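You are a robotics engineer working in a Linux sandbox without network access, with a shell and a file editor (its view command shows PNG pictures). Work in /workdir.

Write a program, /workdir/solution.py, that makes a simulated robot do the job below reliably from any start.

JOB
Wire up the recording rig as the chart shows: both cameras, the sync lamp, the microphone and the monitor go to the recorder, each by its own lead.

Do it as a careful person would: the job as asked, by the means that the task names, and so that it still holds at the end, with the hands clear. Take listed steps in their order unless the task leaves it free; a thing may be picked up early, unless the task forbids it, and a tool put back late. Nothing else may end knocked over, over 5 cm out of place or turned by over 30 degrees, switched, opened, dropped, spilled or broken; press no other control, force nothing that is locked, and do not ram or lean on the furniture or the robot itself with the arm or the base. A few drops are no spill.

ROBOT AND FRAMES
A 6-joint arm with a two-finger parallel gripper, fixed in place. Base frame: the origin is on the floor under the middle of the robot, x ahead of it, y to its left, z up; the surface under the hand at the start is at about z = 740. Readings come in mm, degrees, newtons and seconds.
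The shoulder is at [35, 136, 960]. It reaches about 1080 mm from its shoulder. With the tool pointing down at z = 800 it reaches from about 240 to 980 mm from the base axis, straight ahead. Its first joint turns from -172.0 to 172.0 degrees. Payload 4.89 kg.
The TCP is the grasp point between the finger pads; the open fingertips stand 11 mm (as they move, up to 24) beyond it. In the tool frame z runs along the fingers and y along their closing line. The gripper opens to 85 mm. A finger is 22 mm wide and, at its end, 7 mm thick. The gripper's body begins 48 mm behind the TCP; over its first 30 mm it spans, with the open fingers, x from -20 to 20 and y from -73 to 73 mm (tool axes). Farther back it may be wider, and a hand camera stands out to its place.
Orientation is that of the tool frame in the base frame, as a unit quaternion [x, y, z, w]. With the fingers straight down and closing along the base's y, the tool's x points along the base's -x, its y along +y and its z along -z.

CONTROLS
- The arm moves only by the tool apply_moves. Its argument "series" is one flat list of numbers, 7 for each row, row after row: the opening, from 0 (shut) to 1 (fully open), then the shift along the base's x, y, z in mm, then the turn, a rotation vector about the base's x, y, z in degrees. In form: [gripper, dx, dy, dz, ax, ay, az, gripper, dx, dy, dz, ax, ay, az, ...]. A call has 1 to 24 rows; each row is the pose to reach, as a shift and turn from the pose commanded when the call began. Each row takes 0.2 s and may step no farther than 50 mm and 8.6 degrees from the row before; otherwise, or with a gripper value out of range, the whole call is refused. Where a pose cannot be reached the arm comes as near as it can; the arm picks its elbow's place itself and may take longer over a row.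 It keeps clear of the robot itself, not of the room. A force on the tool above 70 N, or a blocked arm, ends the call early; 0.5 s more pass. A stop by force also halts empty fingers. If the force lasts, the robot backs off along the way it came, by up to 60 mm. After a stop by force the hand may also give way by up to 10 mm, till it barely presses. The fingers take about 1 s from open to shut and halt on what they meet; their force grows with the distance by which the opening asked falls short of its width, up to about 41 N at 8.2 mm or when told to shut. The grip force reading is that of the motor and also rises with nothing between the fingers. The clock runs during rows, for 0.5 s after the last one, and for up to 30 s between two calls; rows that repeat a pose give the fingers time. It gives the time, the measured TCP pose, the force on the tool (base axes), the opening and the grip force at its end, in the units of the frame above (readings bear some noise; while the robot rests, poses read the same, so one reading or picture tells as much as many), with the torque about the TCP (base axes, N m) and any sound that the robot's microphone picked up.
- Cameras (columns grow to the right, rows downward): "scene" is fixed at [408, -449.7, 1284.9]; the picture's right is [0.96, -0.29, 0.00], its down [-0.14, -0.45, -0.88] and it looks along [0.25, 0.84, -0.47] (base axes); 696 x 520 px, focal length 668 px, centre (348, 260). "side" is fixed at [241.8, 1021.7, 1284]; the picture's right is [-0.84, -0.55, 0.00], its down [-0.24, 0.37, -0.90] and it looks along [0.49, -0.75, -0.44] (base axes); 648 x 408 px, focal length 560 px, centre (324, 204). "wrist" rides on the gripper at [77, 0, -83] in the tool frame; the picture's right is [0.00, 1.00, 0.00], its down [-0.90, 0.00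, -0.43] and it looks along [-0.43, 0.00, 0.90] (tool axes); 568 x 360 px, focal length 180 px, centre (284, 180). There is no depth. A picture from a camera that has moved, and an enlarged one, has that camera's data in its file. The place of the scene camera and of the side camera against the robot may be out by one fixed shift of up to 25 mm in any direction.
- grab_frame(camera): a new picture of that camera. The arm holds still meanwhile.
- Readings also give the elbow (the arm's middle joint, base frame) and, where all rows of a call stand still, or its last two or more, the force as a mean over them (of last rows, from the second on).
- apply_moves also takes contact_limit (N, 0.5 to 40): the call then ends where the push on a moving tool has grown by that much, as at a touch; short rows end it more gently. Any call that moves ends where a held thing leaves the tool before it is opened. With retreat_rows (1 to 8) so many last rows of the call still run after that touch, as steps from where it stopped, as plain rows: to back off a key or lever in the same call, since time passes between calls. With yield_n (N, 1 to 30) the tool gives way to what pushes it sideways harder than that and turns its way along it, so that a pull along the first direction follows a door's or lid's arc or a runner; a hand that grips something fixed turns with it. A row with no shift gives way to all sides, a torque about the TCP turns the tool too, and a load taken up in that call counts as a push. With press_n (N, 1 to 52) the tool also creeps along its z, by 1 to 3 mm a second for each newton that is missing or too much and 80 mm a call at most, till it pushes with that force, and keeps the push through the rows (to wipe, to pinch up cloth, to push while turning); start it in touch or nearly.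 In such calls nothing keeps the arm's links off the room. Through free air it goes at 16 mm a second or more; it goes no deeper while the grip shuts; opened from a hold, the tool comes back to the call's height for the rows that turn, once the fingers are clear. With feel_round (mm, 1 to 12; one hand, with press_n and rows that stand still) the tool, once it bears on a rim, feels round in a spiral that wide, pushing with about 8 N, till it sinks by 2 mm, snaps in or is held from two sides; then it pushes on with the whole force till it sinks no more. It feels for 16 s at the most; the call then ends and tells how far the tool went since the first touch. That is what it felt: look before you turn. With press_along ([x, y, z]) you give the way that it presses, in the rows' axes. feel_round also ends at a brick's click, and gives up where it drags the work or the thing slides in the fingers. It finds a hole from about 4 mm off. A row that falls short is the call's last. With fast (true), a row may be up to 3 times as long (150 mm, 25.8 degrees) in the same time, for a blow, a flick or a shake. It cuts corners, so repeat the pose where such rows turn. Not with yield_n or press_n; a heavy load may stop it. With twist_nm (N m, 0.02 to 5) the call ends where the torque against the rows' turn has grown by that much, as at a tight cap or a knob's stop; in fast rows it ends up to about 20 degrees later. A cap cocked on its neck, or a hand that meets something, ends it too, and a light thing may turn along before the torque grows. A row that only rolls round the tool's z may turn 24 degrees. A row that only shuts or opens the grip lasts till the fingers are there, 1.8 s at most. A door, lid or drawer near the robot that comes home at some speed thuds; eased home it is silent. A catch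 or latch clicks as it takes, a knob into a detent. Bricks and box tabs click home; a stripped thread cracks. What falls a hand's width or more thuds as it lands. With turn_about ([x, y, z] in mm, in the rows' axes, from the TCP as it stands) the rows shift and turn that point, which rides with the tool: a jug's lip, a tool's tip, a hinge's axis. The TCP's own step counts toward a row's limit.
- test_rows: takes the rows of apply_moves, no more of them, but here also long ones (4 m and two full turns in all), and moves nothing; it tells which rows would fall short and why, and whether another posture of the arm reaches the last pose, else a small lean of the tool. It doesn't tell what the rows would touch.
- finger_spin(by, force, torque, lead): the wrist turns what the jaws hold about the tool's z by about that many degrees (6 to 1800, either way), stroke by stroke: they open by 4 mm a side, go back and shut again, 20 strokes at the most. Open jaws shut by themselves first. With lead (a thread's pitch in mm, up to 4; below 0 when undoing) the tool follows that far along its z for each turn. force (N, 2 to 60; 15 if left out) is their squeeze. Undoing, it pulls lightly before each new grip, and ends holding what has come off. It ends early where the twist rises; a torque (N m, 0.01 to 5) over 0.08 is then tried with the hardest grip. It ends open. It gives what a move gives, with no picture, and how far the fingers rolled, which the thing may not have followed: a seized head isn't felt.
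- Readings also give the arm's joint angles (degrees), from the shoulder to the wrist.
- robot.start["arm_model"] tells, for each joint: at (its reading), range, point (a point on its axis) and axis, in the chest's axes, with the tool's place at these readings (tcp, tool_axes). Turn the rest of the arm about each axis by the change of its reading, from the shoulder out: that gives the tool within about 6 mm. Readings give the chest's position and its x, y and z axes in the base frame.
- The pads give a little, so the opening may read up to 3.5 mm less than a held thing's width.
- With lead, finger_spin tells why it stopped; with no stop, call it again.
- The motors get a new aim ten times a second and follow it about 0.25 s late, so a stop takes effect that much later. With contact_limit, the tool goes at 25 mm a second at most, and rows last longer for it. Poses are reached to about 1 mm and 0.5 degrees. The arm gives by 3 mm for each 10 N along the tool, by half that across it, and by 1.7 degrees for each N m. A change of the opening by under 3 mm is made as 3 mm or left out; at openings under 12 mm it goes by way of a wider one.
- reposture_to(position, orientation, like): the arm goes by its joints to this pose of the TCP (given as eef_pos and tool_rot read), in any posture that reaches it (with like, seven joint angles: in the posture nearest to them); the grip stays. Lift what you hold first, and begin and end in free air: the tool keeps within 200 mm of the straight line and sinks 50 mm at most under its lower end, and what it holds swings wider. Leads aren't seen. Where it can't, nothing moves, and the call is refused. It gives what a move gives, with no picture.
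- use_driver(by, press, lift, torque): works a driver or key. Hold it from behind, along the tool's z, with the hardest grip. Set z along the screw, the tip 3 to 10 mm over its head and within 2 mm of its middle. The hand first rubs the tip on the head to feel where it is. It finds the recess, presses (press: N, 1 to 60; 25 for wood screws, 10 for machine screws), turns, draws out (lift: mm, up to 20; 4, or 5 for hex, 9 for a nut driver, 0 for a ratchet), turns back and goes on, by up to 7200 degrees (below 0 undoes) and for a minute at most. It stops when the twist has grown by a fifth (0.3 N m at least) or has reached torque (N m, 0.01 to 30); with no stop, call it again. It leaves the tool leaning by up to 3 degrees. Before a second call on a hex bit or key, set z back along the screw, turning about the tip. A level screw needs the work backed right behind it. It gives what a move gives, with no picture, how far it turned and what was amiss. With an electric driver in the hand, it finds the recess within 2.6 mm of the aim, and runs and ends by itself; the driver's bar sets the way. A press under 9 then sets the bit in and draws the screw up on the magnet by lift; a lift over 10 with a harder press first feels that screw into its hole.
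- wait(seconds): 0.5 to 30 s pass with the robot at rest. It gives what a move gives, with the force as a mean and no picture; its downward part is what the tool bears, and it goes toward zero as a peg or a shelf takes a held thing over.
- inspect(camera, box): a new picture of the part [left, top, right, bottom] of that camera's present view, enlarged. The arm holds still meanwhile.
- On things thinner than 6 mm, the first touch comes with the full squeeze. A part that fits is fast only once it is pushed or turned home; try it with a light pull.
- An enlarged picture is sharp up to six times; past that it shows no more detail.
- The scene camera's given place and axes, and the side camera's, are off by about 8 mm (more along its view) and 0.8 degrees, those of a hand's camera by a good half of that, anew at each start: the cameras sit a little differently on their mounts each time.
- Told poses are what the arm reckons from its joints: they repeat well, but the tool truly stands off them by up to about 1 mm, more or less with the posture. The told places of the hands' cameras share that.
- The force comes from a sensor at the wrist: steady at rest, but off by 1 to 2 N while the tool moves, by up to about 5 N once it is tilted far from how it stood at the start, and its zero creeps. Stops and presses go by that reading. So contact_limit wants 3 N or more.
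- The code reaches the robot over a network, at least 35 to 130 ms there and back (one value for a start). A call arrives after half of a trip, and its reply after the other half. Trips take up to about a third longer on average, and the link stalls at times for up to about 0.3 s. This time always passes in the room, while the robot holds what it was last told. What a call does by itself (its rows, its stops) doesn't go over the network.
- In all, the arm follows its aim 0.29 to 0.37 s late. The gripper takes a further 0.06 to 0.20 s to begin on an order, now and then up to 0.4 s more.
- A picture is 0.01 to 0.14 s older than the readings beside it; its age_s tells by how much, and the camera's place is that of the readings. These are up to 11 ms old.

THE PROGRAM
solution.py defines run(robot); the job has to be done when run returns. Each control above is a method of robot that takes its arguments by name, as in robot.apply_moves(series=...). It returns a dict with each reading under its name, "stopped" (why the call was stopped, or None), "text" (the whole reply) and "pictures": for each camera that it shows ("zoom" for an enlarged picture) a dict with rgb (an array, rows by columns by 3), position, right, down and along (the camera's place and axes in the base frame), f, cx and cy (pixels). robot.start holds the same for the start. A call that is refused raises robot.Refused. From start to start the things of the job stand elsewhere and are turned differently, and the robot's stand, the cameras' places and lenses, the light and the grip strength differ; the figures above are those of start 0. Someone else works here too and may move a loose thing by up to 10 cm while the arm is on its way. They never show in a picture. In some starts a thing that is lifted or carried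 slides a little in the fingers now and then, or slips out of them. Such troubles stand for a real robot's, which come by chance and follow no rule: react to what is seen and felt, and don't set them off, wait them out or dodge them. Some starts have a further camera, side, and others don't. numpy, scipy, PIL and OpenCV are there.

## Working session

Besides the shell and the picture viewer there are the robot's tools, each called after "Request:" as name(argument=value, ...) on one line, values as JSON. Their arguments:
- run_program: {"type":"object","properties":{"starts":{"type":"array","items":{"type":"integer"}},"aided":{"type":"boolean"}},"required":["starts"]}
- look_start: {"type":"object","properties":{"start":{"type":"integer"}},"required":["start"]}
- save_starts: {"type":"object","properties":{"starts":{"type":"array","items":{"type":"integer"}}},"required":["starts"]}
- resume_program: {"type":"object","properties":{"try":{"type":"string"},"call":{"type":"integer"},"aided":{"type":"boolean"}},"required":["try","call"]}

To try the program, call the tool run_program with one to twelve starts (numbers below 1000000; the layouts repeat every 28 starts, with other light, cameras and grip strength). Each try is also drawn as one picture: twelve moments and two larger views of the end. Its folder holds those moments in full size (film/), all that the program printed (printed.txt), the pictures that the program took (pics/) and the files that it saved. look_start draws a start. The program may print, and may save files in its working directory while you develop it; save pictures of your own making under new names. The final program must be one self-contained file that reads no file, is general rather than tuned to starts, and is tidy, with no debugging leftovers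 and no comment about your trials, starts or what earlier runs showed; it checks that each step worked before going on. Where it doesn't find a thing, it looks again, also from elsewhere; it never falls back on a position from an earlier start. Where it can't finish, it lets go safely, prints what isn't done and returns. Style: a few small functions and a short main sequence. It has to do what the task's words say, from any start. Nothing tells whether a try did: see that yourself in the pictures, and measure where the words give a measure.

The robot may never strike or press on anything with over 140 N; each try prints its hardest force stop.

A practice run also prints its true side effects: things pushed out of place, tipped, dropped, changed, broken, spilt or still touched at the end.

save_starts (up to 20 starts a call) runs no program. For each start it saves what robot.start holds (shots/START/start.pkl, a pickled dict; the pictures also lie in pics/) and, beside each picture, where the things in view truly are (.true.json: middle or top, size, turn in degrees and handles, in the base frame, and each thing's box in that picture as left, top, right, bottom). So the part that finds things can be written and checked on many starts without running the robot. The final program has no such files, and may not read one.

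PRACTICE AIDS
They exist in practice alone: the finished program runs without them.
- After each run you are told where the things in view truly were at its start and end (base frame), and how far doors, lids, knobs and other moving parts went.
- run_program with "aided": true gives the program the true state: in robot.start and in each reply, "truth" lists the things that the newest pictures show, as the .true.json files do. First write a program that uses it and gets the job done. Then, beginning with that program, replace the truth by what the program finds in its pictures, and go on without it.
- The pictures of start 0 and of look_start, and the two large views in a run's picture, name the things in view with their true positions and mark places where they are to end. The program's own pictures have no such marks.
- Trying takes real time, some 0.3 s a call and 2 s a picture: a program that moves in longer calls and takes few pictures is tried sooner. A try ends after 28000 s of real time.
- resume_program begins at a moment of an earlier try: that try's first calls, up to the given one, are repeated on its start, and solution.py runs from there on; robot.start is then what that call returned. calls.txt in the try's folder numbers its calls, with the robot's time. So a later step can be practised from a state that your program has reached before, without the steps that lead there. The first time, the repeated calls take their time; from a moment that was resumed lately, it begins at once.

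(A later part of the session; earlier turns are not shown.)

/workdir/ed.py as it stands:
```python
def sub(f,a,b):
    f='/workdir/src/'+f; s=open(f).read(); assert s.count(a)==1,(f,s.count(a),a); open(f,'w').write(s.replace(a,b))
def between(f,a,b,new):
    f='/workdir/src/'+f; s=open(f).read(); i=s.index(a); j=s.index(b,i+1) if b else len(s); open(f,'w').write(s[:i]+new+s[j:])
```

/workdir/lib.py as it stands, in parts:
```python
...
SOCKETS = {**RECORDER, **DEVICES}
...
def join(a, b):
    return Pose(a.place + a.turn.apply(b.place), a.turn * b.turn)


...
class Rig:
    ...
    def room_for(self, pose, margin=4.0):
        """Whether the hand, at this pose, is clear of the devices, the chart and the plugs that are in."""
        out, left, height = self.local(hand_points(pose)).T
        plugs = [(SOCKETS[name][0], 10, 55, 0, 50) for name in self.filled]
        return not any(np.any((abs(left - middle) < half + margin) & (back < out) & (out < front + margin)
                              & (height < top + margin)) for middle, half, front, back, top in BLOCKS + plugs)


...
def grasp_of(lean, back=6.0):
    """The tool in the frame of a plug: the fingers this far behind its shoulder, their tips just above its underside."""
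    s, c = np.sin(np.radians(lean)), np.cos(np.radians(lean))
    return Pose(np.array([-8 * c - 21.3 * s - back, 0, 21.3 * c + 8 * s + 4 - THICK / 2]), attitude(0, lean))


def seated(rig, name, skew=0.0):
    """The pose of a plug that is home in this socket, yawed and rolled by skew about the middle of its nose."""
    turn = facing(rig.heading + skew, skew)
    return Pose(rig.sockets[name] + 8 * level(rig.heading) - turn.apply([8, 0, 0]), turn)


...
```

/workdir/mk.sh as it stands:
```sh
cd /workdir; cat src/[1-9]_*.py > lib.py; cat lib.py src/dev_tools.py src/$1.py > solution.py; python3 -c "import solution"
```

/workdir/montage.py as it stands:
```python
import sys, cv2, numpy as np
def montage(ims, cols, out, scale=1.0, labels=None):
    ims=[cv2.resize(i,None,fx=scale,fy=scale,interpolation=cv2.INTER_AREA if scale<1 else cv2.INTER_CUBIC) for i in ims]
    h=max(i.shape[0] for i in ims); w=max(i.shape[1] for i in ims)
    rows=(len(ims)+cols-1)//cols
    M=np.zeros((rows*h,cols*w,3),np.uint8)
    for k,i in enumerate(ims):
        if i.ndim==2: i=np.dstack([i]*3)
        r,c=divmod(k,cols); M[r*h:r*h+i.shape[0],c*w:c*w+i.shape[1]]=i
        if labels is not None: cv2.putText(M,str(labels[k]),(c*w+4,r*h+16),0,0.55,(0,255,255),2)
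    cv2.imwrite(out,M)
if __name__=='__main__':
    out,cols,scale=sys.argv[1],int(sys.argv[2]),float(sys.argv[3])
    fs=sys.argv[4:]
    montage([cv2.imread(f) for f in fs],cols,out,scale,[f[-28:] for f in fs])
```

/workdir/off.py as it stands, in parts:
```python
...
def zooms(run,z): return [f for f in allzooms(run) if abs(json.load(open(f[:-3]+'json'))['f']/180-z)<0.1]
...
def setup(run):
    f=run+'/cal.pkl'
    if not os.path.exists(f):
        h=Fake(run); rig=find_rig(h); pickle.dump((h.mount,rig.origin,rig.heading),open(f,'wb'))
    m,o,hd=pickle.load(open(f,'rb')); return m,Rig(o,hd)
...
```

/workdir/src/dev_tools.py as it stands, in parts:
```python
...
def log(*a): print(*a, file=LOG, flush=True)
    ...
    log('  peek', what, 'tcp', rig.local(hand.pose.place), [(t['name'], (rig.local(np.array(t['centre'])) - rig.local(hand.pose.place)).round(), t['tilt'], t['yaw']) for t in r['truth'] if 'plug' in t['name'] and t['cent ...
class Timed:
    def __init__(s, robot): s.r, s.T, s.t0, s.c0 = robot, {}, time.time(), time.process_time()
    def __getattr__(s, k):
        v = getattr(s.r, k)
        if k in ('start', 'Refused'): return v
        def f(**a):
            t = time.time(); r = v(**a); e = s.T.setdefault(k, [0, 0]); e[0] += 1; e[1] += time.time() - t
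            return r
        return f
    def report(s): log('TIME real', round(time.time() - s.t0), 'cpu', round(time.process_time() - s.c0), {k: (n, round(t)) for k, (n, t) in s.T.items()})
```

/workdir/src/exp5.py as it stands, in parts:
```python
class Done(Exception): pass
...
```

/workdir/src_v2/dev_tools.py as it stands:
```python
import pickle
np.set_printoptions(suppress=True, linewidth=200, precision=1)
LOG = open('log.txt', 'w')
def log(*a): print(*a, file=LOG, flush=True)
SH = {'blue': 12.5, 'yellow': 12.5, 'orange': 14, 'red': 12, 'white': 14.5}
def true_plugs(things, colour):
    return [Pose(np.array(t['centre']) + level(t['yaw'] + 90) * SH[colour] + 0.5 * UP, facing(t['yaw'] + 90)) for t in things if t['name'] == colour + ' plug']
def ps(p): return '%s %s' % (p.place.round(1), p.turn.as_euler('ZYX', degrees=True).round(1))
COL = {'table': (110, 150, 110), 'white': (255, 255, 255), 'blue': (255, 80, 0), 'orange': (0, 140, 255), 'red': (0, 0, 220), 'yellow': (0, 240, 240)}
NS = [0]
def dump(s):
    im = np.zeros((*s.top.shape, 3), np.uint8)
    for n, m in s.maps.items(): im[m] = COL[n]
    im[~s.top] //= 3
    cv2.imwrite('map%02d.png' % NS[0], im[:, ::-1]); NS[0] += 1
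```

Request:
run_program(starts=[16,10,18,7,22,14,12,1,0,17], aided=true)

```text
start 16: the program ran to its end; ended at 721 s after 455 calls; force stops 0; side effects: rr blue lead a is still touched; rr blue lead is still touched; picture: runs/017_start16/film.png
truly, at the start (base frame, mm): blue lead middle [543.0, 191.0, 744.0]; blue plug middle [576.0, 336.0, 747.0], turned -19.0 degrees; blue plug middle [612.0, 322.0, 746.0], turned -19.0 degrees; orange lead middle [538.0, 600.0, 746.0]; orange plug middle [514.0, 456.0, 746.0], turned -179.0 degrees; orange plug middle [554.0, 457.0, 746.0], turned -179.0 degrees; red lead middle [510.0, 313.0, 743.0]; red plug middle [432.0, 439.0, 746.0], turned 24.0 degrees; red plug middle [468.0, 456.0, 746.0], turned 24.0 degrees; white lead middle [445.0, 718.0, 743.0]; white plug middle [459.0, 572.0, 746.0], turned -167.0 degrees; white plug middle [498.0, 581.0, 746.0], turned -167.0 degrees; yellow lead middle [579.0, 728.0, 743.0]; yellow plug middle [548.0, 591.0, 746.0], turned 160.0 degrees; yellow plug middle [586.0, 577.0, 746.0], turned 160.0 degrees
truly, at the end (base frame, mm): blue lead middle [449.0, 755.0, 765.0]; blue plug middle [615.0, 850.0, 775.0], turned -81.0 degrees; blue plug middle [443.0, 545.0, 746.0], turned -166.0 degrees; orange lead middle [538.0, 600.0, 746.0]; orange plug middle [514.0, 456.0, 746.0], turned -179.0 degrees; orange plug middle [554.0, 457.0, 746.0], turned -179.0 degrees; red lead middle [510.0, 313.0, 743.0]; red plug middle [432.0, 439.0, 746.0], turned 24.0 degrees; red plug middle [468.0, 456.0, 747.0], turned 24.0 degrees; white lead middle [445.0, 718.0, 743.0]; white plug middle [459.0, 572.0, 746.0], turned -167.0 degrees; white plug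 middle [498.0, 581.0, 746.0], turned -167.0 degrees; yellow lead middle [579.0, 728.0, 743.0]; yellow plug middle [548.0, 591.0, 746.0], turned 160.0 degrees; yellow plug middle [586.0, 577.0, 746.0], turned 160.0 degrees

start 10: the program did not end by itself; ended at 28066 s after 17121 calls; force stops 1, the hardest at 89 N; side effects: rr blue lead b on the floor; rr blue lead was torn off its end; picture: runs/017_start10/film.png
truly, at the start (base frame, mm): blue lead middle [572.0, 215.0, 744.0]; blue plug middle [612.0, 350.0, 746.0], turned -29.0 degrees; blue plug middle [652.0, 347.0, 746.0], turned -21.0 degrees; orange lead middle [455.0, 523.0, 743.0]; orange plug middle [430.0, 379.0, 746.0], turned 178.0 degrees; orange plug middle [470.0, 377.0, 746.0], turned 178.0 degrees; red lead middle [620.0, 208.0, 744.0]; red plug middle [522.0, 324.0, 746.0], turned 27.0 degrees; red plug middle [557.0, 339.0, 747.0], turned 36.0 degrees; white lead middle [541.0, 575.0, 743.0]; white plug middle [570.0, 448.0, 746.0], turned 177.0 degrees; white plug middle [609.0, 446.0, 746.0], turned 177.0 degrees; yellow lead middle [640.0, 672.0, 743.0]; yellow plug middle [582.0, 536.0, 746.0], turned 165.0 degrees; yellow plug middle [620.0, 525.0, 746.0], turned 165.0 degrees
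truly, at the end (base frame, mm): blue lead middle [392.0, 294.0, 10.0]; blue plug middle [684.0, 804.0, 783.0], turned -86.0 degrees; blue plug middle [352.0, 376.0, 11.0], turned -56.0 degrees; orange lead middle [447.0, 524.0, 743.0]; orange plug middle [429.0, 378.0, 747.0], turned 178.0 degrees; orange plug middle [444.0, 380.0, 747.0], turned 172.0 degrees; red lead middle [701.0, -140.0, 743.0]; red plug middle [457.0, -59.0, 747.0], turned 70.0 degrees; red plug middle [958.0, -139.0, 747.0], turned -84.0 degrees; white lead middle [545.0, 581.0, 743.0]; white plug middle [570.0, 454.0, 746.0], turned 176.0 degrees; white plug middle [605.0, 448.0, 746.0], turned 172.0 degrees; yellow lead middle [645.0, 671.0, 743.0]; yellow plug middle [590.0, 535.0, 746.0], turned 158.0 degrees; yellow plug middle [620.0, 525.0, 746.0], turned 164.0 degrees; pen pot middle [980.0, -310.0, 789.0], turned -90.0 degrees

start 18: the program ran to its end; ended at 3379 s after 1849 calls; force stops 1, the hardest at 80 N; side effects: rr blue lead a is still touched; picture: runs/017_start18/film.png
truly, at the start (base frame, mm): blue lead middle [648.0, 190.0, 743.0]; blue plug middle [632.0, 335.0, 746.0], turned 3.0 degrees; blue plug middle [678.0, 338.0, 746.0], turned -4.0 degrees; orange lead middle [514.0, 579.0, 743.0]; orange plug middle [472.0, 432.0, 746.0], turned 168.0 degrees; orange plug middle [516.0, 440.0, 746.0], turned 170.0 degrees; red lead middle [639.0, 277.0, 744.0]; red plug middle [599.0, 424.0, 746.0], turned 14.0 degrees; red plug middle [634.0, 421.0, 746.0], turned 10.0 degrees; white lead middle [490.0, 707.0, 745.0]; white plug middle [516.0, 561.0, 747.0], turned -169.0 degrees; white plug middle [555.0, 578.0, 747.0], turned -160.0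 degrees; yellow lead middle [558.0, 671.0, 744.0]; yellow plug middle [603.0, 538.0, 746.0], turned -150.0 degrees; yellow plug middle [642.0, 541.0, 746.0], turned -155.0 degrees
truly, at the end (base frame, mm): blue lead middle [528.0, 735.0, 790.0]; blue plug middle [659.0, 800.0, 784.0], turned -85.0 degrees; blue plug middle [531.0, 654.0, 753.0], turned 118.0 degrees; orange lead middle [723.0, -64.0, 747.0]; orange plug middle [484.0, -89.0, 747.0], turned 118.0 degrees; orange plug middle [954.0, -144.0, 747.0], turned -94.0 degrees; red lead middle [735.0, -88.0, 743.0]; red plug middle [958.0, -171.0, 747.0], turned -101.0 degrees; red plug middle [497.0, -107.0, 747.0], turned 95.0 degrees; white lead middle [697.0, 2.0, 745.0]; white plug middle [937.0, -80.0, 748.0], turned -103.0 degrees; white plug middle [497.0, 160.0, 747.0], turned 55.0 degrees; yellow lead middle [719.0, -73.0, 746.0]; yellow plug middle [971.0, -47.0, 749.0], turned -80.0 degrees; yellow plug middle [474.0, -74.0, 746.0], turned 115.0 degrees

start 7: the program did not end by itself; ended at 29015 s after 13096 calls; force stops 0; side effects: rr blue lead a is still touched; picture: runs/017_start7/film.png
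truly, at the start (base frame, mm): blue lead middle [593.0, 165.0, 743.0]; blue plug middle [562.0, 305.0, 746.0], turned 14.0 degrees; blue plug middle [601.0, 315.0, 746.0], turned 14.0 degrees; orange lead middle [390.0, 534.0, 743.0]; orange plug middle [416.0, 390.0, 746.0], turned -162.0 degrees; orange plug middle [454.0, 403.0, 746.0], turned -162.0 degrees; red lead middle [520.0, 270.0, 743.0]; red plug middle [547.0, 385.0, 746.0], turned 20.0 degrees; red plug middle [585.0, 399.0, 746.0], turned 20.0 degrees; white lead middle [391.0, 673.0, 743.0]; white plug middle [448.0, 538.0, 746.0], turned -149.0 degrees; white plug middle [482.0, 558.0, 746.0], turned -149.0 degrees; yellow lead middle [512.0, 674.0, 743.0]; yellow plug middle [566.0, 536.0, 746.0], turned -151.0 degrees; yellow plug middle [601.0, 556.0, 746.0], turned -151.0 degrees; wiring chart middle [890.0, 364.0, 903.0], turned -93.0 degrees
truly, at the end (base frame, mm): blue lead middle [543.0, -28.0, 957.0]; blue plug middle [623.0, -65.0, 1167.0], turned -90.0 degrees; blue plug middle [428.0, -48.0, 752.0], turned -6.0 degrees; orange lead middle [390.0, 534.0, 743.0]; orange plug middle [416.0, 390.0, 746.0], turned -162.0 degrees; orange plug middle [454.0, 403.0, 746.0], turned -162.0 degrees; red lead middle [518.0, 270.0, 743.0]; red plug middle [547.0, 385.0, 747.0], turned 16.0 degrees; red plug middle [585.0, 399.0, 747.0], turned 20.0 degrees; white lead middle [609.0, -130.0, 743.0]; white plug middle [837.0, -58.0, 746.0], turned -81.0 degrees; white plug middle [382.0, -72.0, 746.0], turned 59.0 degrees; yellow lead middle [512.0, 674.0, 743.0]; yellow plug middle [566.0, 536.0, 746.0], turned -151.0 degrees; yellow plug middle [601.0, 556.0, 746.0], turned -151.0 degrees

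start 22: the program ran to its end; ended at 2702 s after 1445 calls; force stops 0; side effects: none; picture: runs/017_start22/film.png
truly, at the start (base frame, mm): blue lead middle [732.0, -25.0, 743.0]; blue plug middle [736.0, 124.0, 746.0], turned -9.0 degrees; blue plug middle [776.0, 117.0, 746.0], turned -9.0 degrees; orange lead middle [566.0, 436.0, 743.0]; orange plug middle [563.0, 291.0, 746.0], turned -177.0 degrees; orange plug middle [603.0, 293.0, 746.0], turned -177.0 degrees; red lead middle [688.0, 154.0, 743.0]; red plug middle [690.0, 303.0, 746.0], turned -9.0 degrees; red plug middle [729.0, 297.0, 746.0], turned -9.0 degrees; white lead middle [625.0, 555.0, 743.0]; white plug middle [602.0, 410.0, 746.0], turned 179.0 degrees; white plug middle [642.0, 410.0, 746.0], turned 179.0 degrees; yellow lead middle [719.0, 523.0, 743.0]; yellow plug middle [709.0, 375.0, 746.0], turned -176.0 degrees; yellow plug middle [749.0, 378.0, 746.0], turned -176.0 degrees
truly, at the end (base frame, mm): blue lead middle [802.0, -174.0, 747.0]; blue plug middle [1049.0, -195.0, 747.0], turned -73.0 degrees; blue plug middle [550.0, -177.0, 749.0], turned 82.0 degrees; orange lead middle [721.0, -86.0, 748.0]; orange plug middle [722.0, 70.0, 747.0], turned 166.0 degrees; orange plug middle [932.0, -155.0, 748.0], turned 75.0 degrees; red lead middle [610.0, 356.0, 745.0]; red plug middle [695.0, 521.0, 747.0], turned -11.0 degrees; red plug middle [690.0, 173.0, 747.0], turned -157.0 degrees; white lead middle [675.0, -88.0, 743.0]; white plug middle [857.0, -205.0, 747.0], turned -104.0 degrees; white plug middle [708.0, 92.0, 748.0], turned -74.0 degrees; yellow lead middle [607.0, 89.0, 745.0]; yellow plug middle [642.0, 313.0, 748.0], turned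 -68.0 degrees; yellow plug middle [586.0, -168.0, 747.0], turned -169.0 degrees
not done: ['white camera', 'sync lamp', 'microphone', 'CAM 1', 'SYNC', 'MIC', 'SCREEN', 'CAM 2', 'monitor', 'black camera']

start 14: the program ran to its end; ended at 2785 s after 1434 calls; force stops 0; side effects: none; picture: runs/017_start14/film.png
truly, at the start (base frame, mm): blue lead middle [655.0, 63.0, 744.0]; blue plug middle [604.0, 196.0, 746.0], turned 23.0 degrees; blue plug middle [641.0, 212.0, 746.0], turned 23.0 degrees; orange lead middle [608.0, 517.0, 747.0]; orange plug middle [525.0, 397.0, 746.0], turned 155.0 degrees; orange plug middle [561.0, 380.0, 746.0], turned 155.0 degrees; red lead middle [615.0, 112.0, 743.0]; red plug middle [518.0, 225.0, 746.0], turned 33.0 degrees; red plug middle [552.0, 247.0, 746.0], turned 33.0 degrees; white lead middle [459.0, 676.0, 743.0]; white plug middle [513.0, 539.0, 746.0], turned -151.0 degrees; white plug middle [548.0, 559.0, 746.0], turned -151.0 degrees; yellow lead middle [605.0, 673.0, 743.0]; yellow plug middle [617.0, 525.0, 746.0], turned -168.0 degrees; yellow plug middle [656.0, 533.0, 746.0], turned -168.0 degrees
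truly, at the end (base frame, mm): blue lead middle [620.0, 108.0, 750.0]; blue plug middle [587.0, 254.0, 748.0], turned 143.0 degrees; blue plug middle [752.0, -88.0, 749.0], turned -120.0 degrees; orange lead middle [741.0, -190.0, 743.0]; orange plug middle [984.0, -167.0, 747.0], turned -96.0 degrees; orange plug middle [508.0, -141.0, 747.0], turned 110.0 degrees; red lead middle [700.0, -122.0, 748.0]; red plug middle [457.0, -146.0, 747.0], turned 110.0 degrees; white lead middle [710.0, -84.0, 745.0]; white plug middle [454.0, -48.0, 749.0], turned 86.0 degrees; white plug middle [959.0, -100.0, 748.0], turned -58.0 degrees; yellow lead middle [476.0, 139.0, 750.0]; yellow plug middle [578.0, 22.0, 749.0], turned -160.0 degrees; yellow plug middle [529.0, 253.0, 748.0], turned -97.0 degrees
not done: ['white camera', 'sync lamp', 'microphone', 'CAM 1', 'SYNC', 'MIC', 'SCREEN', 'CAM 2', 'monitor', 'black camera']

start 12: the program ran to its end; ended at 2584 s after 1361 calls; force stops 0; side effects: rr red lead a on the floor; rr red lead b on the floor; picture: runs/017_start12/film.png
truly, at the start (base frame, mm): blue lead middle [698.0, 10.0, 743.0]; blue plug middle [684.0, 158.0, 746.0], turned -2.0 degrees; blue plug middle [724.0, 156.0, 746.0], turned -2.0 degrees; orange lead middle [441.0, 491.0, 737.0]; orange plug middle [470.0, 348.0, 746.0], turned -160.0 degrees; orange plug middle [507.0, 362.0, 746.0], turned -160.0 degrees; red lead middle [622.0, 194.0, 743.0]; red plug middle [588.0, 339.0, 746.0], turned 5.0 degrees; red plug middle [628.0, 343.0, 746.0], turned 5.0 degrees; white lead middle [622.0, 615.0, 743.0]; white plug middle [557.0, 484.0, 746.0], turned 162.0 degrees; white plug middle [595.0, 471.0, 746.0],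 turned 162.0 degrees; yellow lead middle [721.0, 585.0, 771.0]; yellow plug middle [654.0, 470.0, 746.0], turned 157.0 degrees; yellow plug middle [691.0, 454.0, 746.0], turned 157.0 degrees
truly, at the end (base frame, mm): blue lead middle [778.0, -231.0, 748.0]; blue plug middle [524.0, -193.0, 749.0], turned 88.0 degrees; blue plug middle [1035.0, -230.0, 751.0], turned -90.0 degrees; orange lead middle [748.0, -236.0, 744.0]; orange plug middle [977.0, -190.0, 747.0], turned -78.0 degrees; orange plug middle [566.0, -112.0, 747.0], turned 35.0 degrees; red lead middle [898.0, -223.0, 3.0]; red plug middle [1019.0, -83.0, 7.0], turned -55.0 degrees; red plug middle [1041.0, -271.0, 7.0], turned -74.0 degrees; white lead middle [619.0, -98.0, 747.0]; white plug middle [540.0, 110.0, 751.0], turned 87.0 degrees; white plug middle [739.0, -281.0, 745.0], turned -99.0 degrees; yellow lead middle [753.0, -265.0, 746.0]; yellow plug middle [996.0, -237.0, 748.0], turned -92.0 degrees; yellow plug middle [535.0, -178.0, 749.0], turned 93.0 degrees
not done: ['white camera', 'sync lamp', 'microphone', 'CAM 1', 'SYNC', 'MIC', 'SCREEN', 'CAM 2', 'monitor', 'black camera']

start 1: the program ran to its end; ended at 2171 s after 1233 calls; force stops 0; side effects: none; picture: runs/017_start1/film.png
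truly, at the start (base frame, mm): blue lead middle [536.0, 24.0, 743.0]; blue plug middle [562.0, 170.0, 746.0], turned -18.0 degrees; blue plug middle [600.0, 158.0, 746.0], turned -18.0 degrees; orange lead middle [392.0, 516.0, 743.0]; orange plug middle [377.0, 370.0, 746.0], turned -178.0 degrees; orange plug middle [417.0, 372.0, 746.0], turned -178.0 degrees; red lead middle [531.0, 202.0, 743.0]; red plug middle [514.0, 339.0, 746.0], turned 18.0 degrees; red plug middle [552.0, 351.0, 746.0], turned 18.0 degrees; white lead middle [488.0, 629.0, 743.0]; white plug middle [459.0, 486.0, 746.0], turned 172.0 degrees; white plug middle [499.0, 483.0, 746.0], turned 175.0 degrees; yellow lead middle [565.0, 628.0, 743.0]; yellow plug middle [563.0, 482.0, 746.0], turned -178.0 degrees; yellow plug middle [603.0, 483.0, 746.0], turned -170.0 degrees
truly, at the end (base frame, mm): blue lead middle [677.0, -164.0, 748.0]; blue plug middle [914.0, -196.0, 747.0], turned -84.0 degrees; blue plug middle [438.0, -185.0, 746.0], turned 83.0 degrees; orange lead middle [668.0, -222.0, 745.0]; orange plug middle [904.0, -183.0, 747.0], turned -84.0 degrees; orange plug middle [444.0, -144.0, 747.0], turned 71.0 degrees; red lead middle [660.0, -170.0, 747.0]; red plug middle [911.0, -148.0, 747.0], turned 98.0 degrees; red plug middle [414.0, -106.0, 747.0], turned -123.0 degrees; white lead middle [661.0, -177.0, 746.0]; white plug middle [434.0, -205.0, 746.0], turned 86.0 degrees; white plug middle [871.0, -265.0, 747.0], turned -121.0 degrees; yellow lead middle [649.0, -203.0, 745.0]; yellow plug middle [869.0, -132.0, 747.0], turned -77.0 degrees; yellow plug middle [422.0, -160.0, 747.0], turned 86.0 degrees
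not done: ['white camera', 'sync lamp', 'microphone', 'CAM 1', 'SYNC', 'MIC', 'SCREEN', 'CAM 2', 'monitor', 'black camera']

start 0: the program ran to its end; ended at 2686 s after 1384 calls; force stops 0; side effects: none; picture: runs/017_start0/film.png
truly, at the start (base frame, mm): blue lead middle [724.0, 35.0, 743.0]; blue plug middle [727.0, 183.0, 746.0], turned -9.0 degrees; blue plug middle [767.0, 177.0, 746.0], turned -9.0 degrees; orange lead middle [552.0, 484.0, 743.0]; orange plug middle [562.0, 337.0, 746.0], turned -168.0 degrees; orange plug middle [601.0, 346.0, 746.0], turned -168.0 degrees; red lead middle [690.0, 143.0, 743.0]; red plug middle [662.0, 274.0, 746.0], turned 29.0 degrees; red plug middle [697.0, 293.0, 746.0], turned 29.0 degrees; white lead middle [657.0, 560.0, 743.0]; white plug middle [610.0, 432.0, 746.0], turned 149.0 degrees; white plug middle [644.0, 412.0, 746.0], turned 149.0 degrees; yellow lead middle [711.0, 636.0, 743.0]; yellow plug middle [700.0, 488.0, 746.0], turned -177.0 degrees; yellow plug middle [740.0, 490.0, 746.0], turned -177.0 degrees
truly, at the end (base frame, mm): blue lead middle [835.0, -164.0, 743.0]; blue plug middle [1067.0, -199.0, 747.0], turned -74.0 degrees; blue plug middle [592.0, -173.0, 746.0], turned 92.0 degrees; orange lead middle [612.0, 494.0, 753.0]; orange plug middle [786.0, 610.0, 782.0], turned 91.0 degrees; orange plug middle [612.0, 275.0, 747.0], turned 14.0 degrees; red lead middle [799.0, -125.0, 766.0]; red plug middle [1047.0, -148.0, 747.0], turned 101.0 degrees; red plug middle [550.0, -152.0, 747.0], turned 111.0 degrees; white lead middle [781.0, -172.0, 746.0]; white plug middle [973.0, -261.0, 747.0], turned 107.0 degrees; white plug middle [549.0,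 -170.0, 747.0], turned -68.0 degrees; yellow lead middle [807.0, -166.0, 745.0]; yellow plug middle [562.0, -191.0, 747.0], turned 99.0 degrees; yellow plug middle [1043.0, -226.0, 747.0], turned -86.0 degrees
not done: ['white camera', 'microphone', 'CAM 1', 'SYNC', 'MIC', 'SCREEN', 'CAM 2', 'monitor', 'black camera']

start 17: the program ran to its end; ended at 2859 s after 1499 calls; force stops 0; side effects: none; picture: runs/017_start17/film.png
truly, at the start (base frame, mm): blue lead middle [703.0, 92.0, 743.0]; blue plug middle [676.0, 233.0, 746.0], turned 13.0 degrees; blue plug middle [715.0, 242.0, 746.0], turned 13.0 degrees; orange lead middle [546.0, 632.0, 743.0]; orange plug middle [469.0, 507.0, 746.0], turned 156.0 degrees; orange plug middle [506.0, 491.0, 746.0], turned 157.0 degrees; red lead middle [617.0, 197.0, 743.0]; red plug middle [550.0, 330.0, 746.0], turned 19.0 degrees; red plug middle [588.0, 343.0, 746.0], turned 19.0 degrees; white lead middle [664.0, 512.0, 743.0]; white plug middle [656.0, 366.0, 746.0], turned -175.0 degrees; white plug middle [696.0, 368.0, 746.0], turned -175.0 degrees; yellow lead middle [603.0, 644.0, 745.0]; yellow plug middle [660.0, 506.0, 746.0], turned -145.0 degrees; yellow plug middle [706.0, 534.0, 747.0], turned -145.0 degrees
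truly, at the end (base frame, mm): blue lead middle [763.0, -198.0, 744.0]; blue plug middle [537.0, -109.0, 747.0], turned 91.0 degrees; blue plug middle [1010.0, -220.0, 746.0], turned -86.0 degrees; orange lead middle [604.0, 505.0, 743.0]; orange plug middle [699.0, 717.0, 747.0], turned -52.0 degrees; orange plug middle [518.0, 291.0, 747.0], turned -171.0 degrees; red lead middle [742.0, -97.0, 746.0]; red plug middle [1008.0, -100.0, 747.0], turned -80.0 degrees; red plug middle [477.0, -120.0, 749.0], turned 96.0 degrees; white lead middle [732.0, -198.0, 748.0]; white plug middle [581.0, -157.0, 752.0], turned -27.0 degrees; white plug middle [945.0, -168.0, 746.0], turned 93.0 degrees; yellow lead middle [758.0, -132.0, 745.0]; yellow plug middle [560.0, -156.0, 746.0], turned 161.0 degrees; yellow plug middle [1000.0, -197.0, 747.0], turned -85.0 degrees
not done: ['white camera', 'sync lamp', 'microphone', 'CAM 1', 'SYNC', 'MIC', 'SCREEN', 'CAM 2', 'monitor', 'black camera']
```

```bash
cd /workdir; python3 lg.py 017_start22 0 14; for s in 16 10 18 7; do echo == $s; grep -m1 ^rig runs/017_start$s/log.txt; grep -m40 -A2 "^skew\|^skip" runs/017_start$s/log.txt | grep -v "^--\|held 0" | cut -c1-200 | head -40; done
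```

```text
rig [799.9 320.8 740] 0.0 slack 18
 free [orange, red, white, yellow] {b/w: 2, w/b: 10}
red PARK ['microphone', 'MIC'] t 51.2 map00
 look 0.84 [68.6 -11.4 6.5] [81 0 0] | refit 0.72 [68 -11 5.8] [81 -2 0] | grip 0.6 12.7 32.9 | hang 13 29 -531 | draped at [240 -515 0]
 free [blue, orange, white, yellow] {b/w: 2, w/b: 7}
blue PARK ['white camera', 'CAM 1'] t 118.7 map01
 look 0.84 [61 -184.3 6.5] [80 0 0] | refit 0.64 [60.8 -183.9 5.9] [80 0 0] | grip 0.4 16.1 33.5 | hang -15 35 -523 | draped at [240 -485 0]
 free [orange, white, yellow] {w/y: 1}
yellow ['black camera', 'CAM 2'] t 186.7 map02
 look 0.83 [90 42.6 6.5] [-86 0 0] | refit 0.67 [90.1 42.8 6] [-86 0 0] | grip 0.1 16.1 33.9 | hang 20 94 -516 | draped at [240 -455 0]
 free [orange, white] {}
white ['monitor', 'SCREEN'] t 253.2 map03
 look 0.63 [184.2 78.2 6.5] [-101 0 0] | refit 0.77 [184.3 78.3 6.1] [-101 0 0]
 STOP [620 422.3 766.1] [79.3 30 180] t: 266.4 | eef_pos: [6  eef_pos: [620.2, 422.2, 778.7]   force: [-1.4, 1.0, 0.0] 
== 16
rig [649.9 471.7 740. ] 0.0 slack -24
skew 6 6 left 7 held [-12.5   1.2  40.3] [-179.9  -45.4  179.9]
  push 9.4:3(1) 9.3:6(3) 9.2:9(4) 9.1:12(4) 8.2:15(5) 8.0:17(5) 7.7:21(4) 7.7:22(2) 7.7:25(4) 
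  true [(np.float64(11.0), 7.0)] 16.1
skew 4 8 left 6 held [-12.6   1.6  40.6] [ 179.7  -45.5 -179.9]
  push 8.8:4(2) 8.3:6(2) 8.2:9(3) 8.0:12(2) 7.9:15(2) 7.6:18(3) 7.4:21(3) 7.2:25(4) 
  true [(np.float64(11.0), 4.0)] 16.1
skew 8 2 left 4 held [-12.3   1.6  41. ] [ 179.6  -46.3 -179.9]
  push 7.7:3(2) 6.8:4(3) 6.3:6(2) 5.8:9(4) 5.7:12(4) 5.2:15(3) 5.0:15(2) 4.7:18(2) 3.9:21(3) 3.4:24(3) 
  true [(np.float64(7.0), 8.0)] 16.1
skew 0 12 left 3 held [-13.1   1.5  41.5] [ 178.8  -46.7 -179.4]
  push 8.5:5(3) 8.5:7(2) 8.4:10(2) 8.3:16(5) 8.2:17(5) 8.1:20(4) 8.0:24(3) 8.2:27(3) 
  true [(np.float64(12.0), 0.0)] 16.1
skew 9 0 left 3 held [-13.5   1.5  42.1] [ 179.   -47.  -179.5]
  push 6.8:3(1) 6.0:5(1) 4.4:5(1) 4.3:7(2) 4.1:11(3) 3.9:14(3) 3.7:18(5) 3.4:21(6) 2.9:22(2) 2.6:26(5) 
  true [(np.float64(6.0), 9.0)] 16.1
skew 5 5 left 5 held [-19.9   1.9  48.3] [ 177.9  -43.7 -178.8]
  push 8.5:3(1) 8.2:7(2) 8.2:10(2) 8.1:13(3) 8.0:16(4) 7.8:20(5) 6.6:21(6) 4.6:20(5) 3.6:21(6) 2.4:21(6) 1.2:22(7) 0.2:23(8) -1.7:22(8) -3.7:21(9) -5.0:20(9) 
  true [(np.float64(11.0), 9.0)] 16.8
skew 6 6 left 9 held [-12.9   1.3  40.9] [-179.7  -48.   179.7]
  push 7.7:2(1) 7.4:7(1) 7.2:10(2) 7.2:13(3) 7.1:16(3) 7.0:19(4) 6.7:23(5) 6.6:26(5) 
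  true [(np.float64(11.0), 7.0)] 16.1
skew 4 8 left 8 held [-13.    1.6  41. ] [-179.7  -47.8  179.7]
  push 7.8:3(2) 7.7:7(3) 7.3:12(4) 7.3:13(3) 7.1:16(2) 7.0:19(3) 6.9:22(3) 6.7:25(4) 
  true [(np.float64(11.0), 5.0)] 16.1
skew 8 2 left 6 held [-13.    0.8  41.1] [-179.8  -48.2  179.7]
  push 7.7:4(2) 7.6:7(3) 5.5:6(2) 5.0:9(3) 4.6:12(4) 4.5:13(3) 4.1:16(3) 3.8:19(3) 3.1:21(3) 2.7:22(2) 2.2:26(3) 
  true [(np.float64(7.0), 8.0)] 16.3
skew 0 12 left 6 held [-15.3   1.6  43.9] [-179.9  -48.1  179.8]
  push 9.3:2(2) 9.1:6(3) 9.1:9(4) 9.0:12(4) 8.9:16(5) 8.8:19(4) 8.5:22(4) 8.4:23(2) 8.4:26(3) 
  true [(np.float64(12.0), 0.0)] 16.1
skew 9 0 left 9 held [-17.4   1.6  46.4] [-179.8  -48.2  179.7]
  push 4.7:3(0) 4.0:5(1) 3.2:6(1) 2.4:9(2) 2.2:11(1) 2.1:14(2) 1.8:17(2) 1.6:20(3) 1.3:23(3) 1.1:26(4) 
  true [(np.float64(7.0), 10.0)] 16.1
skew 5 5 left 7 held [-20.2   1.7  48.4] [ 178.9  -46.5 -179.4]
  push 8.7:4(2) 8.6:7(2) 8.6:12(4) 8.4:16(4) 8.3:19(5) 8.0:20(4) 5.9:20(5) 4.9:21(5) 4.1:22(5) 2.6:22(5) 1.3:23(7) 0.2:24(7) -1.2:24(9) -3.4:23(10) -5.2:22(10) 
  true [(np.float64(11.0), 8.0)] 16.8
skew 2 10 left 5 held [-16.1   1.3  41.9] [ 179.   -46.7 -179.5]
  push 3.7:3(0) 3.5:6(1) 3.1:9(1) 2.5:11(1) 2.0:13(1) 1.4:16(4) -0.4:15(3) -1.9:15(3) -2.8:16(5) -4.9:15(4) -7.6:13(4) 
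  true [(np.float64(5.0), 1.0)] 16.1
skew 10 4 left 13 held [-14.7   1.5  40.5] [ 178.9  -47.2 -179.4]
== 10
rig [700.2 420.  740. ] -0.2 slack -6
skew 0 6 left 9 held [-6.3  0.3 35. ] [-179.9  -48.   180. ]
  push 7.7:3(2) 7.4:6(2) 7.3:9(3) 7.3:12(3) 7.2:18(5) 6.9:21(5) 6.9:24(5) 
  true [(np.float64(10.5), 0.0)] 16.0
skew 4 0 left 7 held [-6.4  0.7 35.2] [-179.8  -48.3  179.8]
  push 7.3:3(1) 6.1:4(1) 5.5:6(1) 2.8:4(0) 2.4:6(0) 2.2:9(2) 1.4:12(3) 1.0:15(4) 0.9:16(3) 0.5:19(4) 0.2:22(5) -0.8:24(4) -1.1:26(3) 
  true [(np.float64(2.5), 4.0)] 16.0
== 18
rig [698.7 419.1 740. ] -0.1 slack 0
skew 0 6 left 13 held [-11.8  -0.4  40.4] [180.  -47.4 180. ]
  push 7.5:3(1) 7.5:7(2) 7.4:10(4) 7.4:14(3) 7.3:17(3) 7.2:20(4) 7.1:24(5) 6.8:27(3) 
  true [(np.float64(9.2), 1.0)] 16.1
skew 4 0 left 12 held [-11.8  -0.5  40.5] [-179.9  -47.5  179.8]
  push 7.8:2(1) 6.1:5(0) 5.4:6(1) 3.7:3(1) 2.8:6(2) 2.5:7(1) 1.8:10(2) 1.4:14(3) 1.1:17(3) 1.0:19(2) 0.4:21(2) -1.0:23(1) -2.0:23(1) -3.6:23(1)S 
  true [(np.float64(-0.8), 4.0)] 16.1
skew 4 4 left 20 held [-11.7  -0.4  40.6] [180.  -47.4 179.9]
  push 8.2:3(1) 8.2:6(3) 8.1:10(3) 8.1:13(3) 7.2:13(3) 7.1:16(3) 6.9:19(3) 6.5:23(4) 6.0:23(1) 5.4:25(2) 
  true [(np.float64(8.2), 4.0)] 16.5
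skew 0 9 left 21 held [-13.3  -0.4  42.9] [ 179.6  -47.7 -179.9]
  push 7.5:5(2) 7.4:9(3) 7.4:12(4) 7.2:16(3) 6.9:18(3) 6.8:19(1) 6.5:22(2) 6.1:26(3) 
  true [(np.float64(9.2), 0.0)] 16.1
skew 6 0 left 20 held [-11.7  -0.4  44.3] [179.8 -48.6 179.9]
  push 6.2:3(1) 5.1:4(0) 4.5:6(1) 2.2:4(1) 2.1:7(1) 1.9:11(2) 1.7:13(3) 1.3:16(3) 0.7:18(2) 0.3:20(2) -0.4:22(3) -0.8:24(1) -1.9:25(2) 
  true [(np.float64(3.2), 5.0)] 16.1
skew 0 6 left 12 held [-11.6  -0.8  39.1] [-179.9  -44.5  180. ]
  push 8.1:3(0) 8.0:7(3) 8.0:11(4) 7.9:14(5) 7.8:18(4) 7.8:18(2) 7.7:21(3) 7.5:25(3) 
  true [(np.float64(9.2), 1.0)] 16.1
skew 4 0 left 9 held [-11.7  -0.6  39.4] [-179.7  -44.2  179.7]
  push 7.5:3(2) 7.0:4(1) 6.0:6(1) 3.6:5(1) 3.1:7(1) 2.7:10(3) 2.3:11(3) 1.8:14(3) 1.4:17(4) 1.0:20(4) 0.9:22(4) -0.3:23(2) -1.0:25(1) 
  true [(np.float64(1.2), 4.0)] 16.1
skew 0 6 left 10 held [-13.   -0.6  40.5] [179.9 -39.3 180. ]
  push 8.2:4(1) 8.1:7(2) 8.0:10(2) 7.0:13(3) 6.1:14(5) 4.0:13(4) 0.4:8(2) -1.4:8(2) -2.5:7(2) -4.4:7(1) -6.4:6(1) 
  true [(np.float64(4.2), 180.0)] 16.1
skew 0 6 left 9 held [-10.3  -0.8  39. ] [-179.9  -39.7  179.9]
  push 8.7:6(2) 8.6:9(3) 8.5:13(3) 8.5:16(4) 8.4:17(2) 8.3:21(3) 7.7:23(3) 6.0:23(3) 3.6:22(3) 3.1:25(4) 
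  true [(np.float64(8.2), 0.0)] 16.5
skew 4 0 left 8 held [-7.6 -0.8 40.4] [-180.   -44.3  179.8]
  push 5.9:4(1) 5.2:6(2) 4.2:7(3) 3.6:9(2) 1.6:9(1) 1.4:11(2) 1.2:14(2) 0.8:17(2) 0.2:20(4) -0.3:22(3) -1.0:24(3) -1.5:26(3) 
  true [(np.float64(2.2), 4.0)] 16.1
skew 0 6 left 13 held [-11.8  -0.7  40.4] [-180.   -47.8  179.9]
  push 7.6:3(1) 7.6:7(3) 7.4:11(2) 7.4:14(3) 7.3:17(3) 7.2:20(3) 7.2:24(4) 7.1:27(5) 
  true [(np.float64(9.2), 180.0)] 16.1
skew 4 0 left 12 held [-11.8  -0.6  40.6] [-179.9  -47.9  179.8]
  push 6.5:3(0) 5.7:5(1) 3.3:3(1) 2.9:6(0) 2.4:9(3) 1.9:10(2) 1.6:13(2) 0.9:17(3) 0.6:19(3) -0.8:18(2) -1.2:21(1) -3.3:18(1)S 
  true [(np.float64(-0.8), 183.0)] 16.1
skew 4 4 left 20 held [-12.2  -0.6  40.3] [-179.9  -47.3  179.8]
  push 8.6:2(2) 8.5:5(3) 8.4:9(3) 8.3:12(3) 6.8:11(2) 6.6:14(2) 6.3:17(2) 6.0:21(4) 5.8:21(2) 3.8:20(1) 2.5:22(2) 1.2:22(2) 0.8:25(2) 
  true [(np.float64(3.2), 183.0)] 16.5
skew 0 6 left 13 held [-11.7  -0.6  39.3] [-179.8  -45.2  179.8]
== 7
rig [649.  420.5 740. ] 0.1 slack 19
```

```bash
cd /workdir
python3 - <<'EOF'
from ed import *
sub('dev_tools.py',"            t = time.time(); r = v(**a)","            if time.time() - s.t0 > LIMIT: log('TIME LIMIT'); raise Done\n            t = time.time(); r = v(**a)")
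sub('dev_tools.py',"class Timed:","LIMIT = 2400\nclass Done(Exception): pass\nclass Timed:")
EOF
cat > src/none.py <<'EOF'
main_run = run
def run(robot):
    try: main_run(robot)
    except Done: pass
EOF
grep -h -m2 "STOP" runs/017_start22/log.txt | cut -c1-900; echo; grep -h "FAILED" runs/017_start{22,14,12,1,0,17}/log.txt | sed 's/\[.*//' | cut -c1-110 | sort | uniq -c; grep -c REPOS runs/017_start{22,14,12,1,0,17}/log.txt; python3 lg.py 017_start10 | head -24 | cut -c1-330; grep -h "STOP" runs/017_start18/log.txt | grep -i "70 N\|above" | cut -c1-500 | head -3
```

```text
  STOP [620.  422.3 766.1] [ 79.3  30.  180. ] t: 266.4 | eef_pos: [620.2, 422.2, 778.7] | tool_rot: [0.744, 0.616, -0.2, 0.164] | force: [-1.4, 1.0, 0.0] | torque: [-0.21, -0.12, 0.11] | grip_width: 28.8 | grasp_force: 0.6 | joint angles: [33.2, 54.3, 0.0, 63.5, 95.9, 111.1, 138.0] | elbow: [345.0, 195.0, 1208.2] | joints allow a turn about the tool's z of: [30.0, -310.0] | chest position: [0.2, -0.0, 960.0] | chest axes: [[1.0, 0.0, 0.0], [0.0, 1.0, 0.0], [0.0, 0.0, 1.0]] | stopped in row 1: the force on the tool changed by as much as was asked; the commanded pose now lies on the row's line, as far along as the tool got
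  STOP [597.1 420.3 765.9] [ 86.  30. 180.] t: 302.5 | eef_pos: [597.0, 420.9, 778.4] | tool_rot: [0.708, 0.656, -0.189, 0.178] | force: [-1.1, 1.0, 0.3] | torque: [-0.11, -0.12, 0.08] | grip_width: 29.1 | grasp_force: 0.1 | joint angles: [34.8, 50.9, 0.0, 70.9, 101.8, 113.0, 133.2] | elbow: [326.8, 194.1, 1228.2] | joints allow a turn about the tool's z of: [40.0, -300.0] | chest position: [0.2, -0.0, 960.0] | chest axes: [[1.0, 0.0, 0.0], [0.0, 1.0, 0.0], [0.0, 0.0, 1.0]] | stopped in row 1: the force on the tool changed by as much as was asked; the commanded pose now lies on the row's line, as far along as the tool got

     24   FAILED something lies under the fingers stopped in row 1: the force on the tool changed by as much as was as
      8   FAILED something lies under the fingers stopped in row 2: the force on the tool changed by as much as was as
      3   FAILED something lies under the fingers stopped in row 3: the force on the tool changed by as much as was as
     16   FAILED the blue lead is not to be got at None 
      1   FAILED the cord is not in the fingers None 
      2   FAILED the fingers did not close on the plug alone None 
      2   FAILED the hand was stopped on its way stopped in row 5: the held thing left the tool; the commanded pose is
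      1   FAILED the hand was stopped on its way stopped in row 6: the held thing left the tool; the commanded pose is
     10   FAILED the plug is no longer where it was None 
      8   FAILED the red lead is not to be got at None 
      4   FAILED the yellow lead is not to be got at None 
runs/017_start22/log.txt:0
runs/017_start14/log.txt:0
runs/017_start12/log.txt:0
runs/017_start1/log.txt:0
runs/017_start0/log.txt:0
runs/017_start17/log.txt:0
rig [700.2 420 740] 0.2 slack -6
red PARK ['microphone', 'MIC'] t 50.7 map00
 look 0.82 [148.5 -71.7 6.5] [126 0 0] | refit 0.71 [148.5 -71.1 6.2] [125 2 0] | grip 0.3 12.8 35.8 | hang 45 8 -531 | draped at [240 -515 0]
blue ['white camera', 'CAM 1'] t 123.0 map01
 look 0.83 [72.6 -54.8 6.5] [3 0 0] | refit 0.62 [72.4 -54.7 5.7] [3 0 0]
 STOP [600.4 364.2 763.4] [-177 48 180] t: 138.3 | eef_pos:   eef_pos: [600.1, 364.4, 777.2]   force: [0.5, 0.9, 1.1] 
 FAILED something lies under the fingers G [99.8 -56 37.2]
blue ['white camera', 'CAM 1'] t 153.6 map02
 look 0.82 [71.3 -71.8 6.5] [9 0 0] | refit 0.62 [71 -72.1 5.8] [8 0 0]
 STOP [601.9 344.3 763.5] [-171.7 48 -180] t: 169.5 | eef_po  eef_pos: [601.5, 344.5, 777.2]   force: [0.6, 0.4, 0.6] 
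 FAILED something lies under the fingers G [98.4 -75.9 37.2]
blue ['white camera', 'CAM 1'] t 184.8 map03
 cord at [163.7 -87.1 5] -171 | hang ? | draped at [164 -87 0]
blue ['white camera', 'CAM 1'] t 240.1 map04
 look 0.83 [32.1 -33.6 6.5] [-30 0 0] | refit 0.64 [31.9 -33.8 5.8] [-30 0 0] | grip 0.6 16.0 36.2 | hang -12 -81 -511 | draped at [179 70 0] | held 0.6 [2.6 0.3 0.2] [0 0 0] 16.0
skew 0 6 left 9 held [-6.3 0.3 35] [-179.9 -48 180] | push 7.7:3(2) 7.4:6(2) 7.3:9(3) 7.3:12(3) 7.2:18(5) 6.9:21(5) 6.9:24(5)
 true [(np.float64(10.5), 0.0)] 16.0 | held 0.62 [0.2 0.3 0.1] [0.1 0.3 0] 16.0
skew 4 0 left 7 held [-6.4 0.7 35.2] [-179.8 -48.3 179.8] | push 7.3:3(1) 6.1:4(1) 5.5:6(1) 2.8:4(0) 2.4:6(0) 2.2:9(2) 1.4:12(3) 1.0:15(4) 0.9:16(3) 0.5:19(4) 0.2:22(5) 0.8:24(4) -1.1:26(3)
 true [(np.float64(2.5), 4.0)] 16.0
 STOP [636.7 800.1 800.5] [179.4 48.1 174] t: 369.1 | eef_po  eef_pos: [648.8, 800.8, 801.7]   force: [-8.5, 2.1, 0.3] 
 FAILED the hand was stopped on its way G [52.9 380.6 61.7]
blue ['white camera', 'CAM 1'] t 386.8 map05
 look 0.51 [169.4 96.4 6.5] [-24 0 0]
 look 0.35 [195.5 105.7 6.5] [162 0 0]Traceback (most recent call last):
  File "/workdir/lg.py", line 19, in <module>
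    for o in out[a:b]: print(o)
                       ~~~~~^^^
BrokenPipeError: [Errno 32] Broken pipe
```

```bash
cd /workdir && sh mk.sh none; python3 - <<'EOF'
from off import *
m,rig=setup('runs/016_start22')
for name in SOCKETS:
    row=[]
    for lean in (4,12,20,26,30,35,40,48):
        t=join(seated(rig,name),grasp_of(lean))
        row.append((lean,max([mg for mg in range(-6,8) if rig.room_for(t,mg)],default=None)))
    print(name,row)
EOF
```

```text
CAM 1 [(4, 3), (12, 3), (20, 3), (26, 3), (30, 3), (35, 3), (40, 3), (48, 3)]
SYNC [(4, 3), (12, 3), (20, 3), (26, 3), (30, 3), (35, 3), (40, 3), (48, 3)]
MIC [(4, 3), (12, 3), (20, 3), (26, 3), (30, 3), (35, 3), (40, 3), (48, 3)]
PHONES [(4, 3), (12, 3), (20, 3), (26, 3), (30, 3), (35, 3), (40, 3), (48, 3)]
SCREEN [(4, 3), (12, 3), (20, 3), (26, 3), (30, 3), (35, 3), (40, 3), (48, 3)]
CAM 2 [(4, 1), (12, 3), (20, 3), (26, 3), (30, 3), (35, 3), (40, 3), (48, 3)]
white camera [(4, None), (12, -5), (20, 1), (26, 3), (30, 3), (35, 3), (40, 3), (48, 3)]
sync lamp [(4, -2), (12, 3), (20, 3), (26, 3), (30, 3), (35, 3), (40, 3), (48, 3)]
microphone [(4, None), (12, None), (20, -6), (26, 3), (30, 3), (35, 3), (40, 3), (48, 3)]
monitor [(4, 0), (12, 3), (20, 3), (26, 3), (30, 3), (35, 3), (40, 3), (48, 3)]
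black camera [(4, None), (12, -5), (20, 1), (26, 3), (30, 3), (35, 3), (40, 3), (48, 3)]
```

```bash
cd /workdir && python3 - <<'EOF'
from off import *
import re
ims=[];labs=[]
for s in (22,14,12,1,0,17,10):
    run=f'runs/017_start{s}'
    Z=zooms(run,5); k=-1; n=0
    lines=open(run+'/log.txt').read().split('\n')[:900]
    for i,l in enumerate(lines):
        if l.startswith('  refit'):
            k+=1
            if lines[i+1].startswith('  STOP') and n<3:
                n+=1; ims.append(cv2.imread(Z[k])); m=re.findall(r'-?\d+\.?\d*',lines[i+1]); labs.append(f'{s} #{k} lean {m[4]} z {float(m[9])-float(m[2]):.0f} '+' '.join(l.split('[')[1].replace(']','').split()[:2]))
montage(ims[:20],5,'v/a.png',0.5,labs)
EOF
```

```text
(no output)
```

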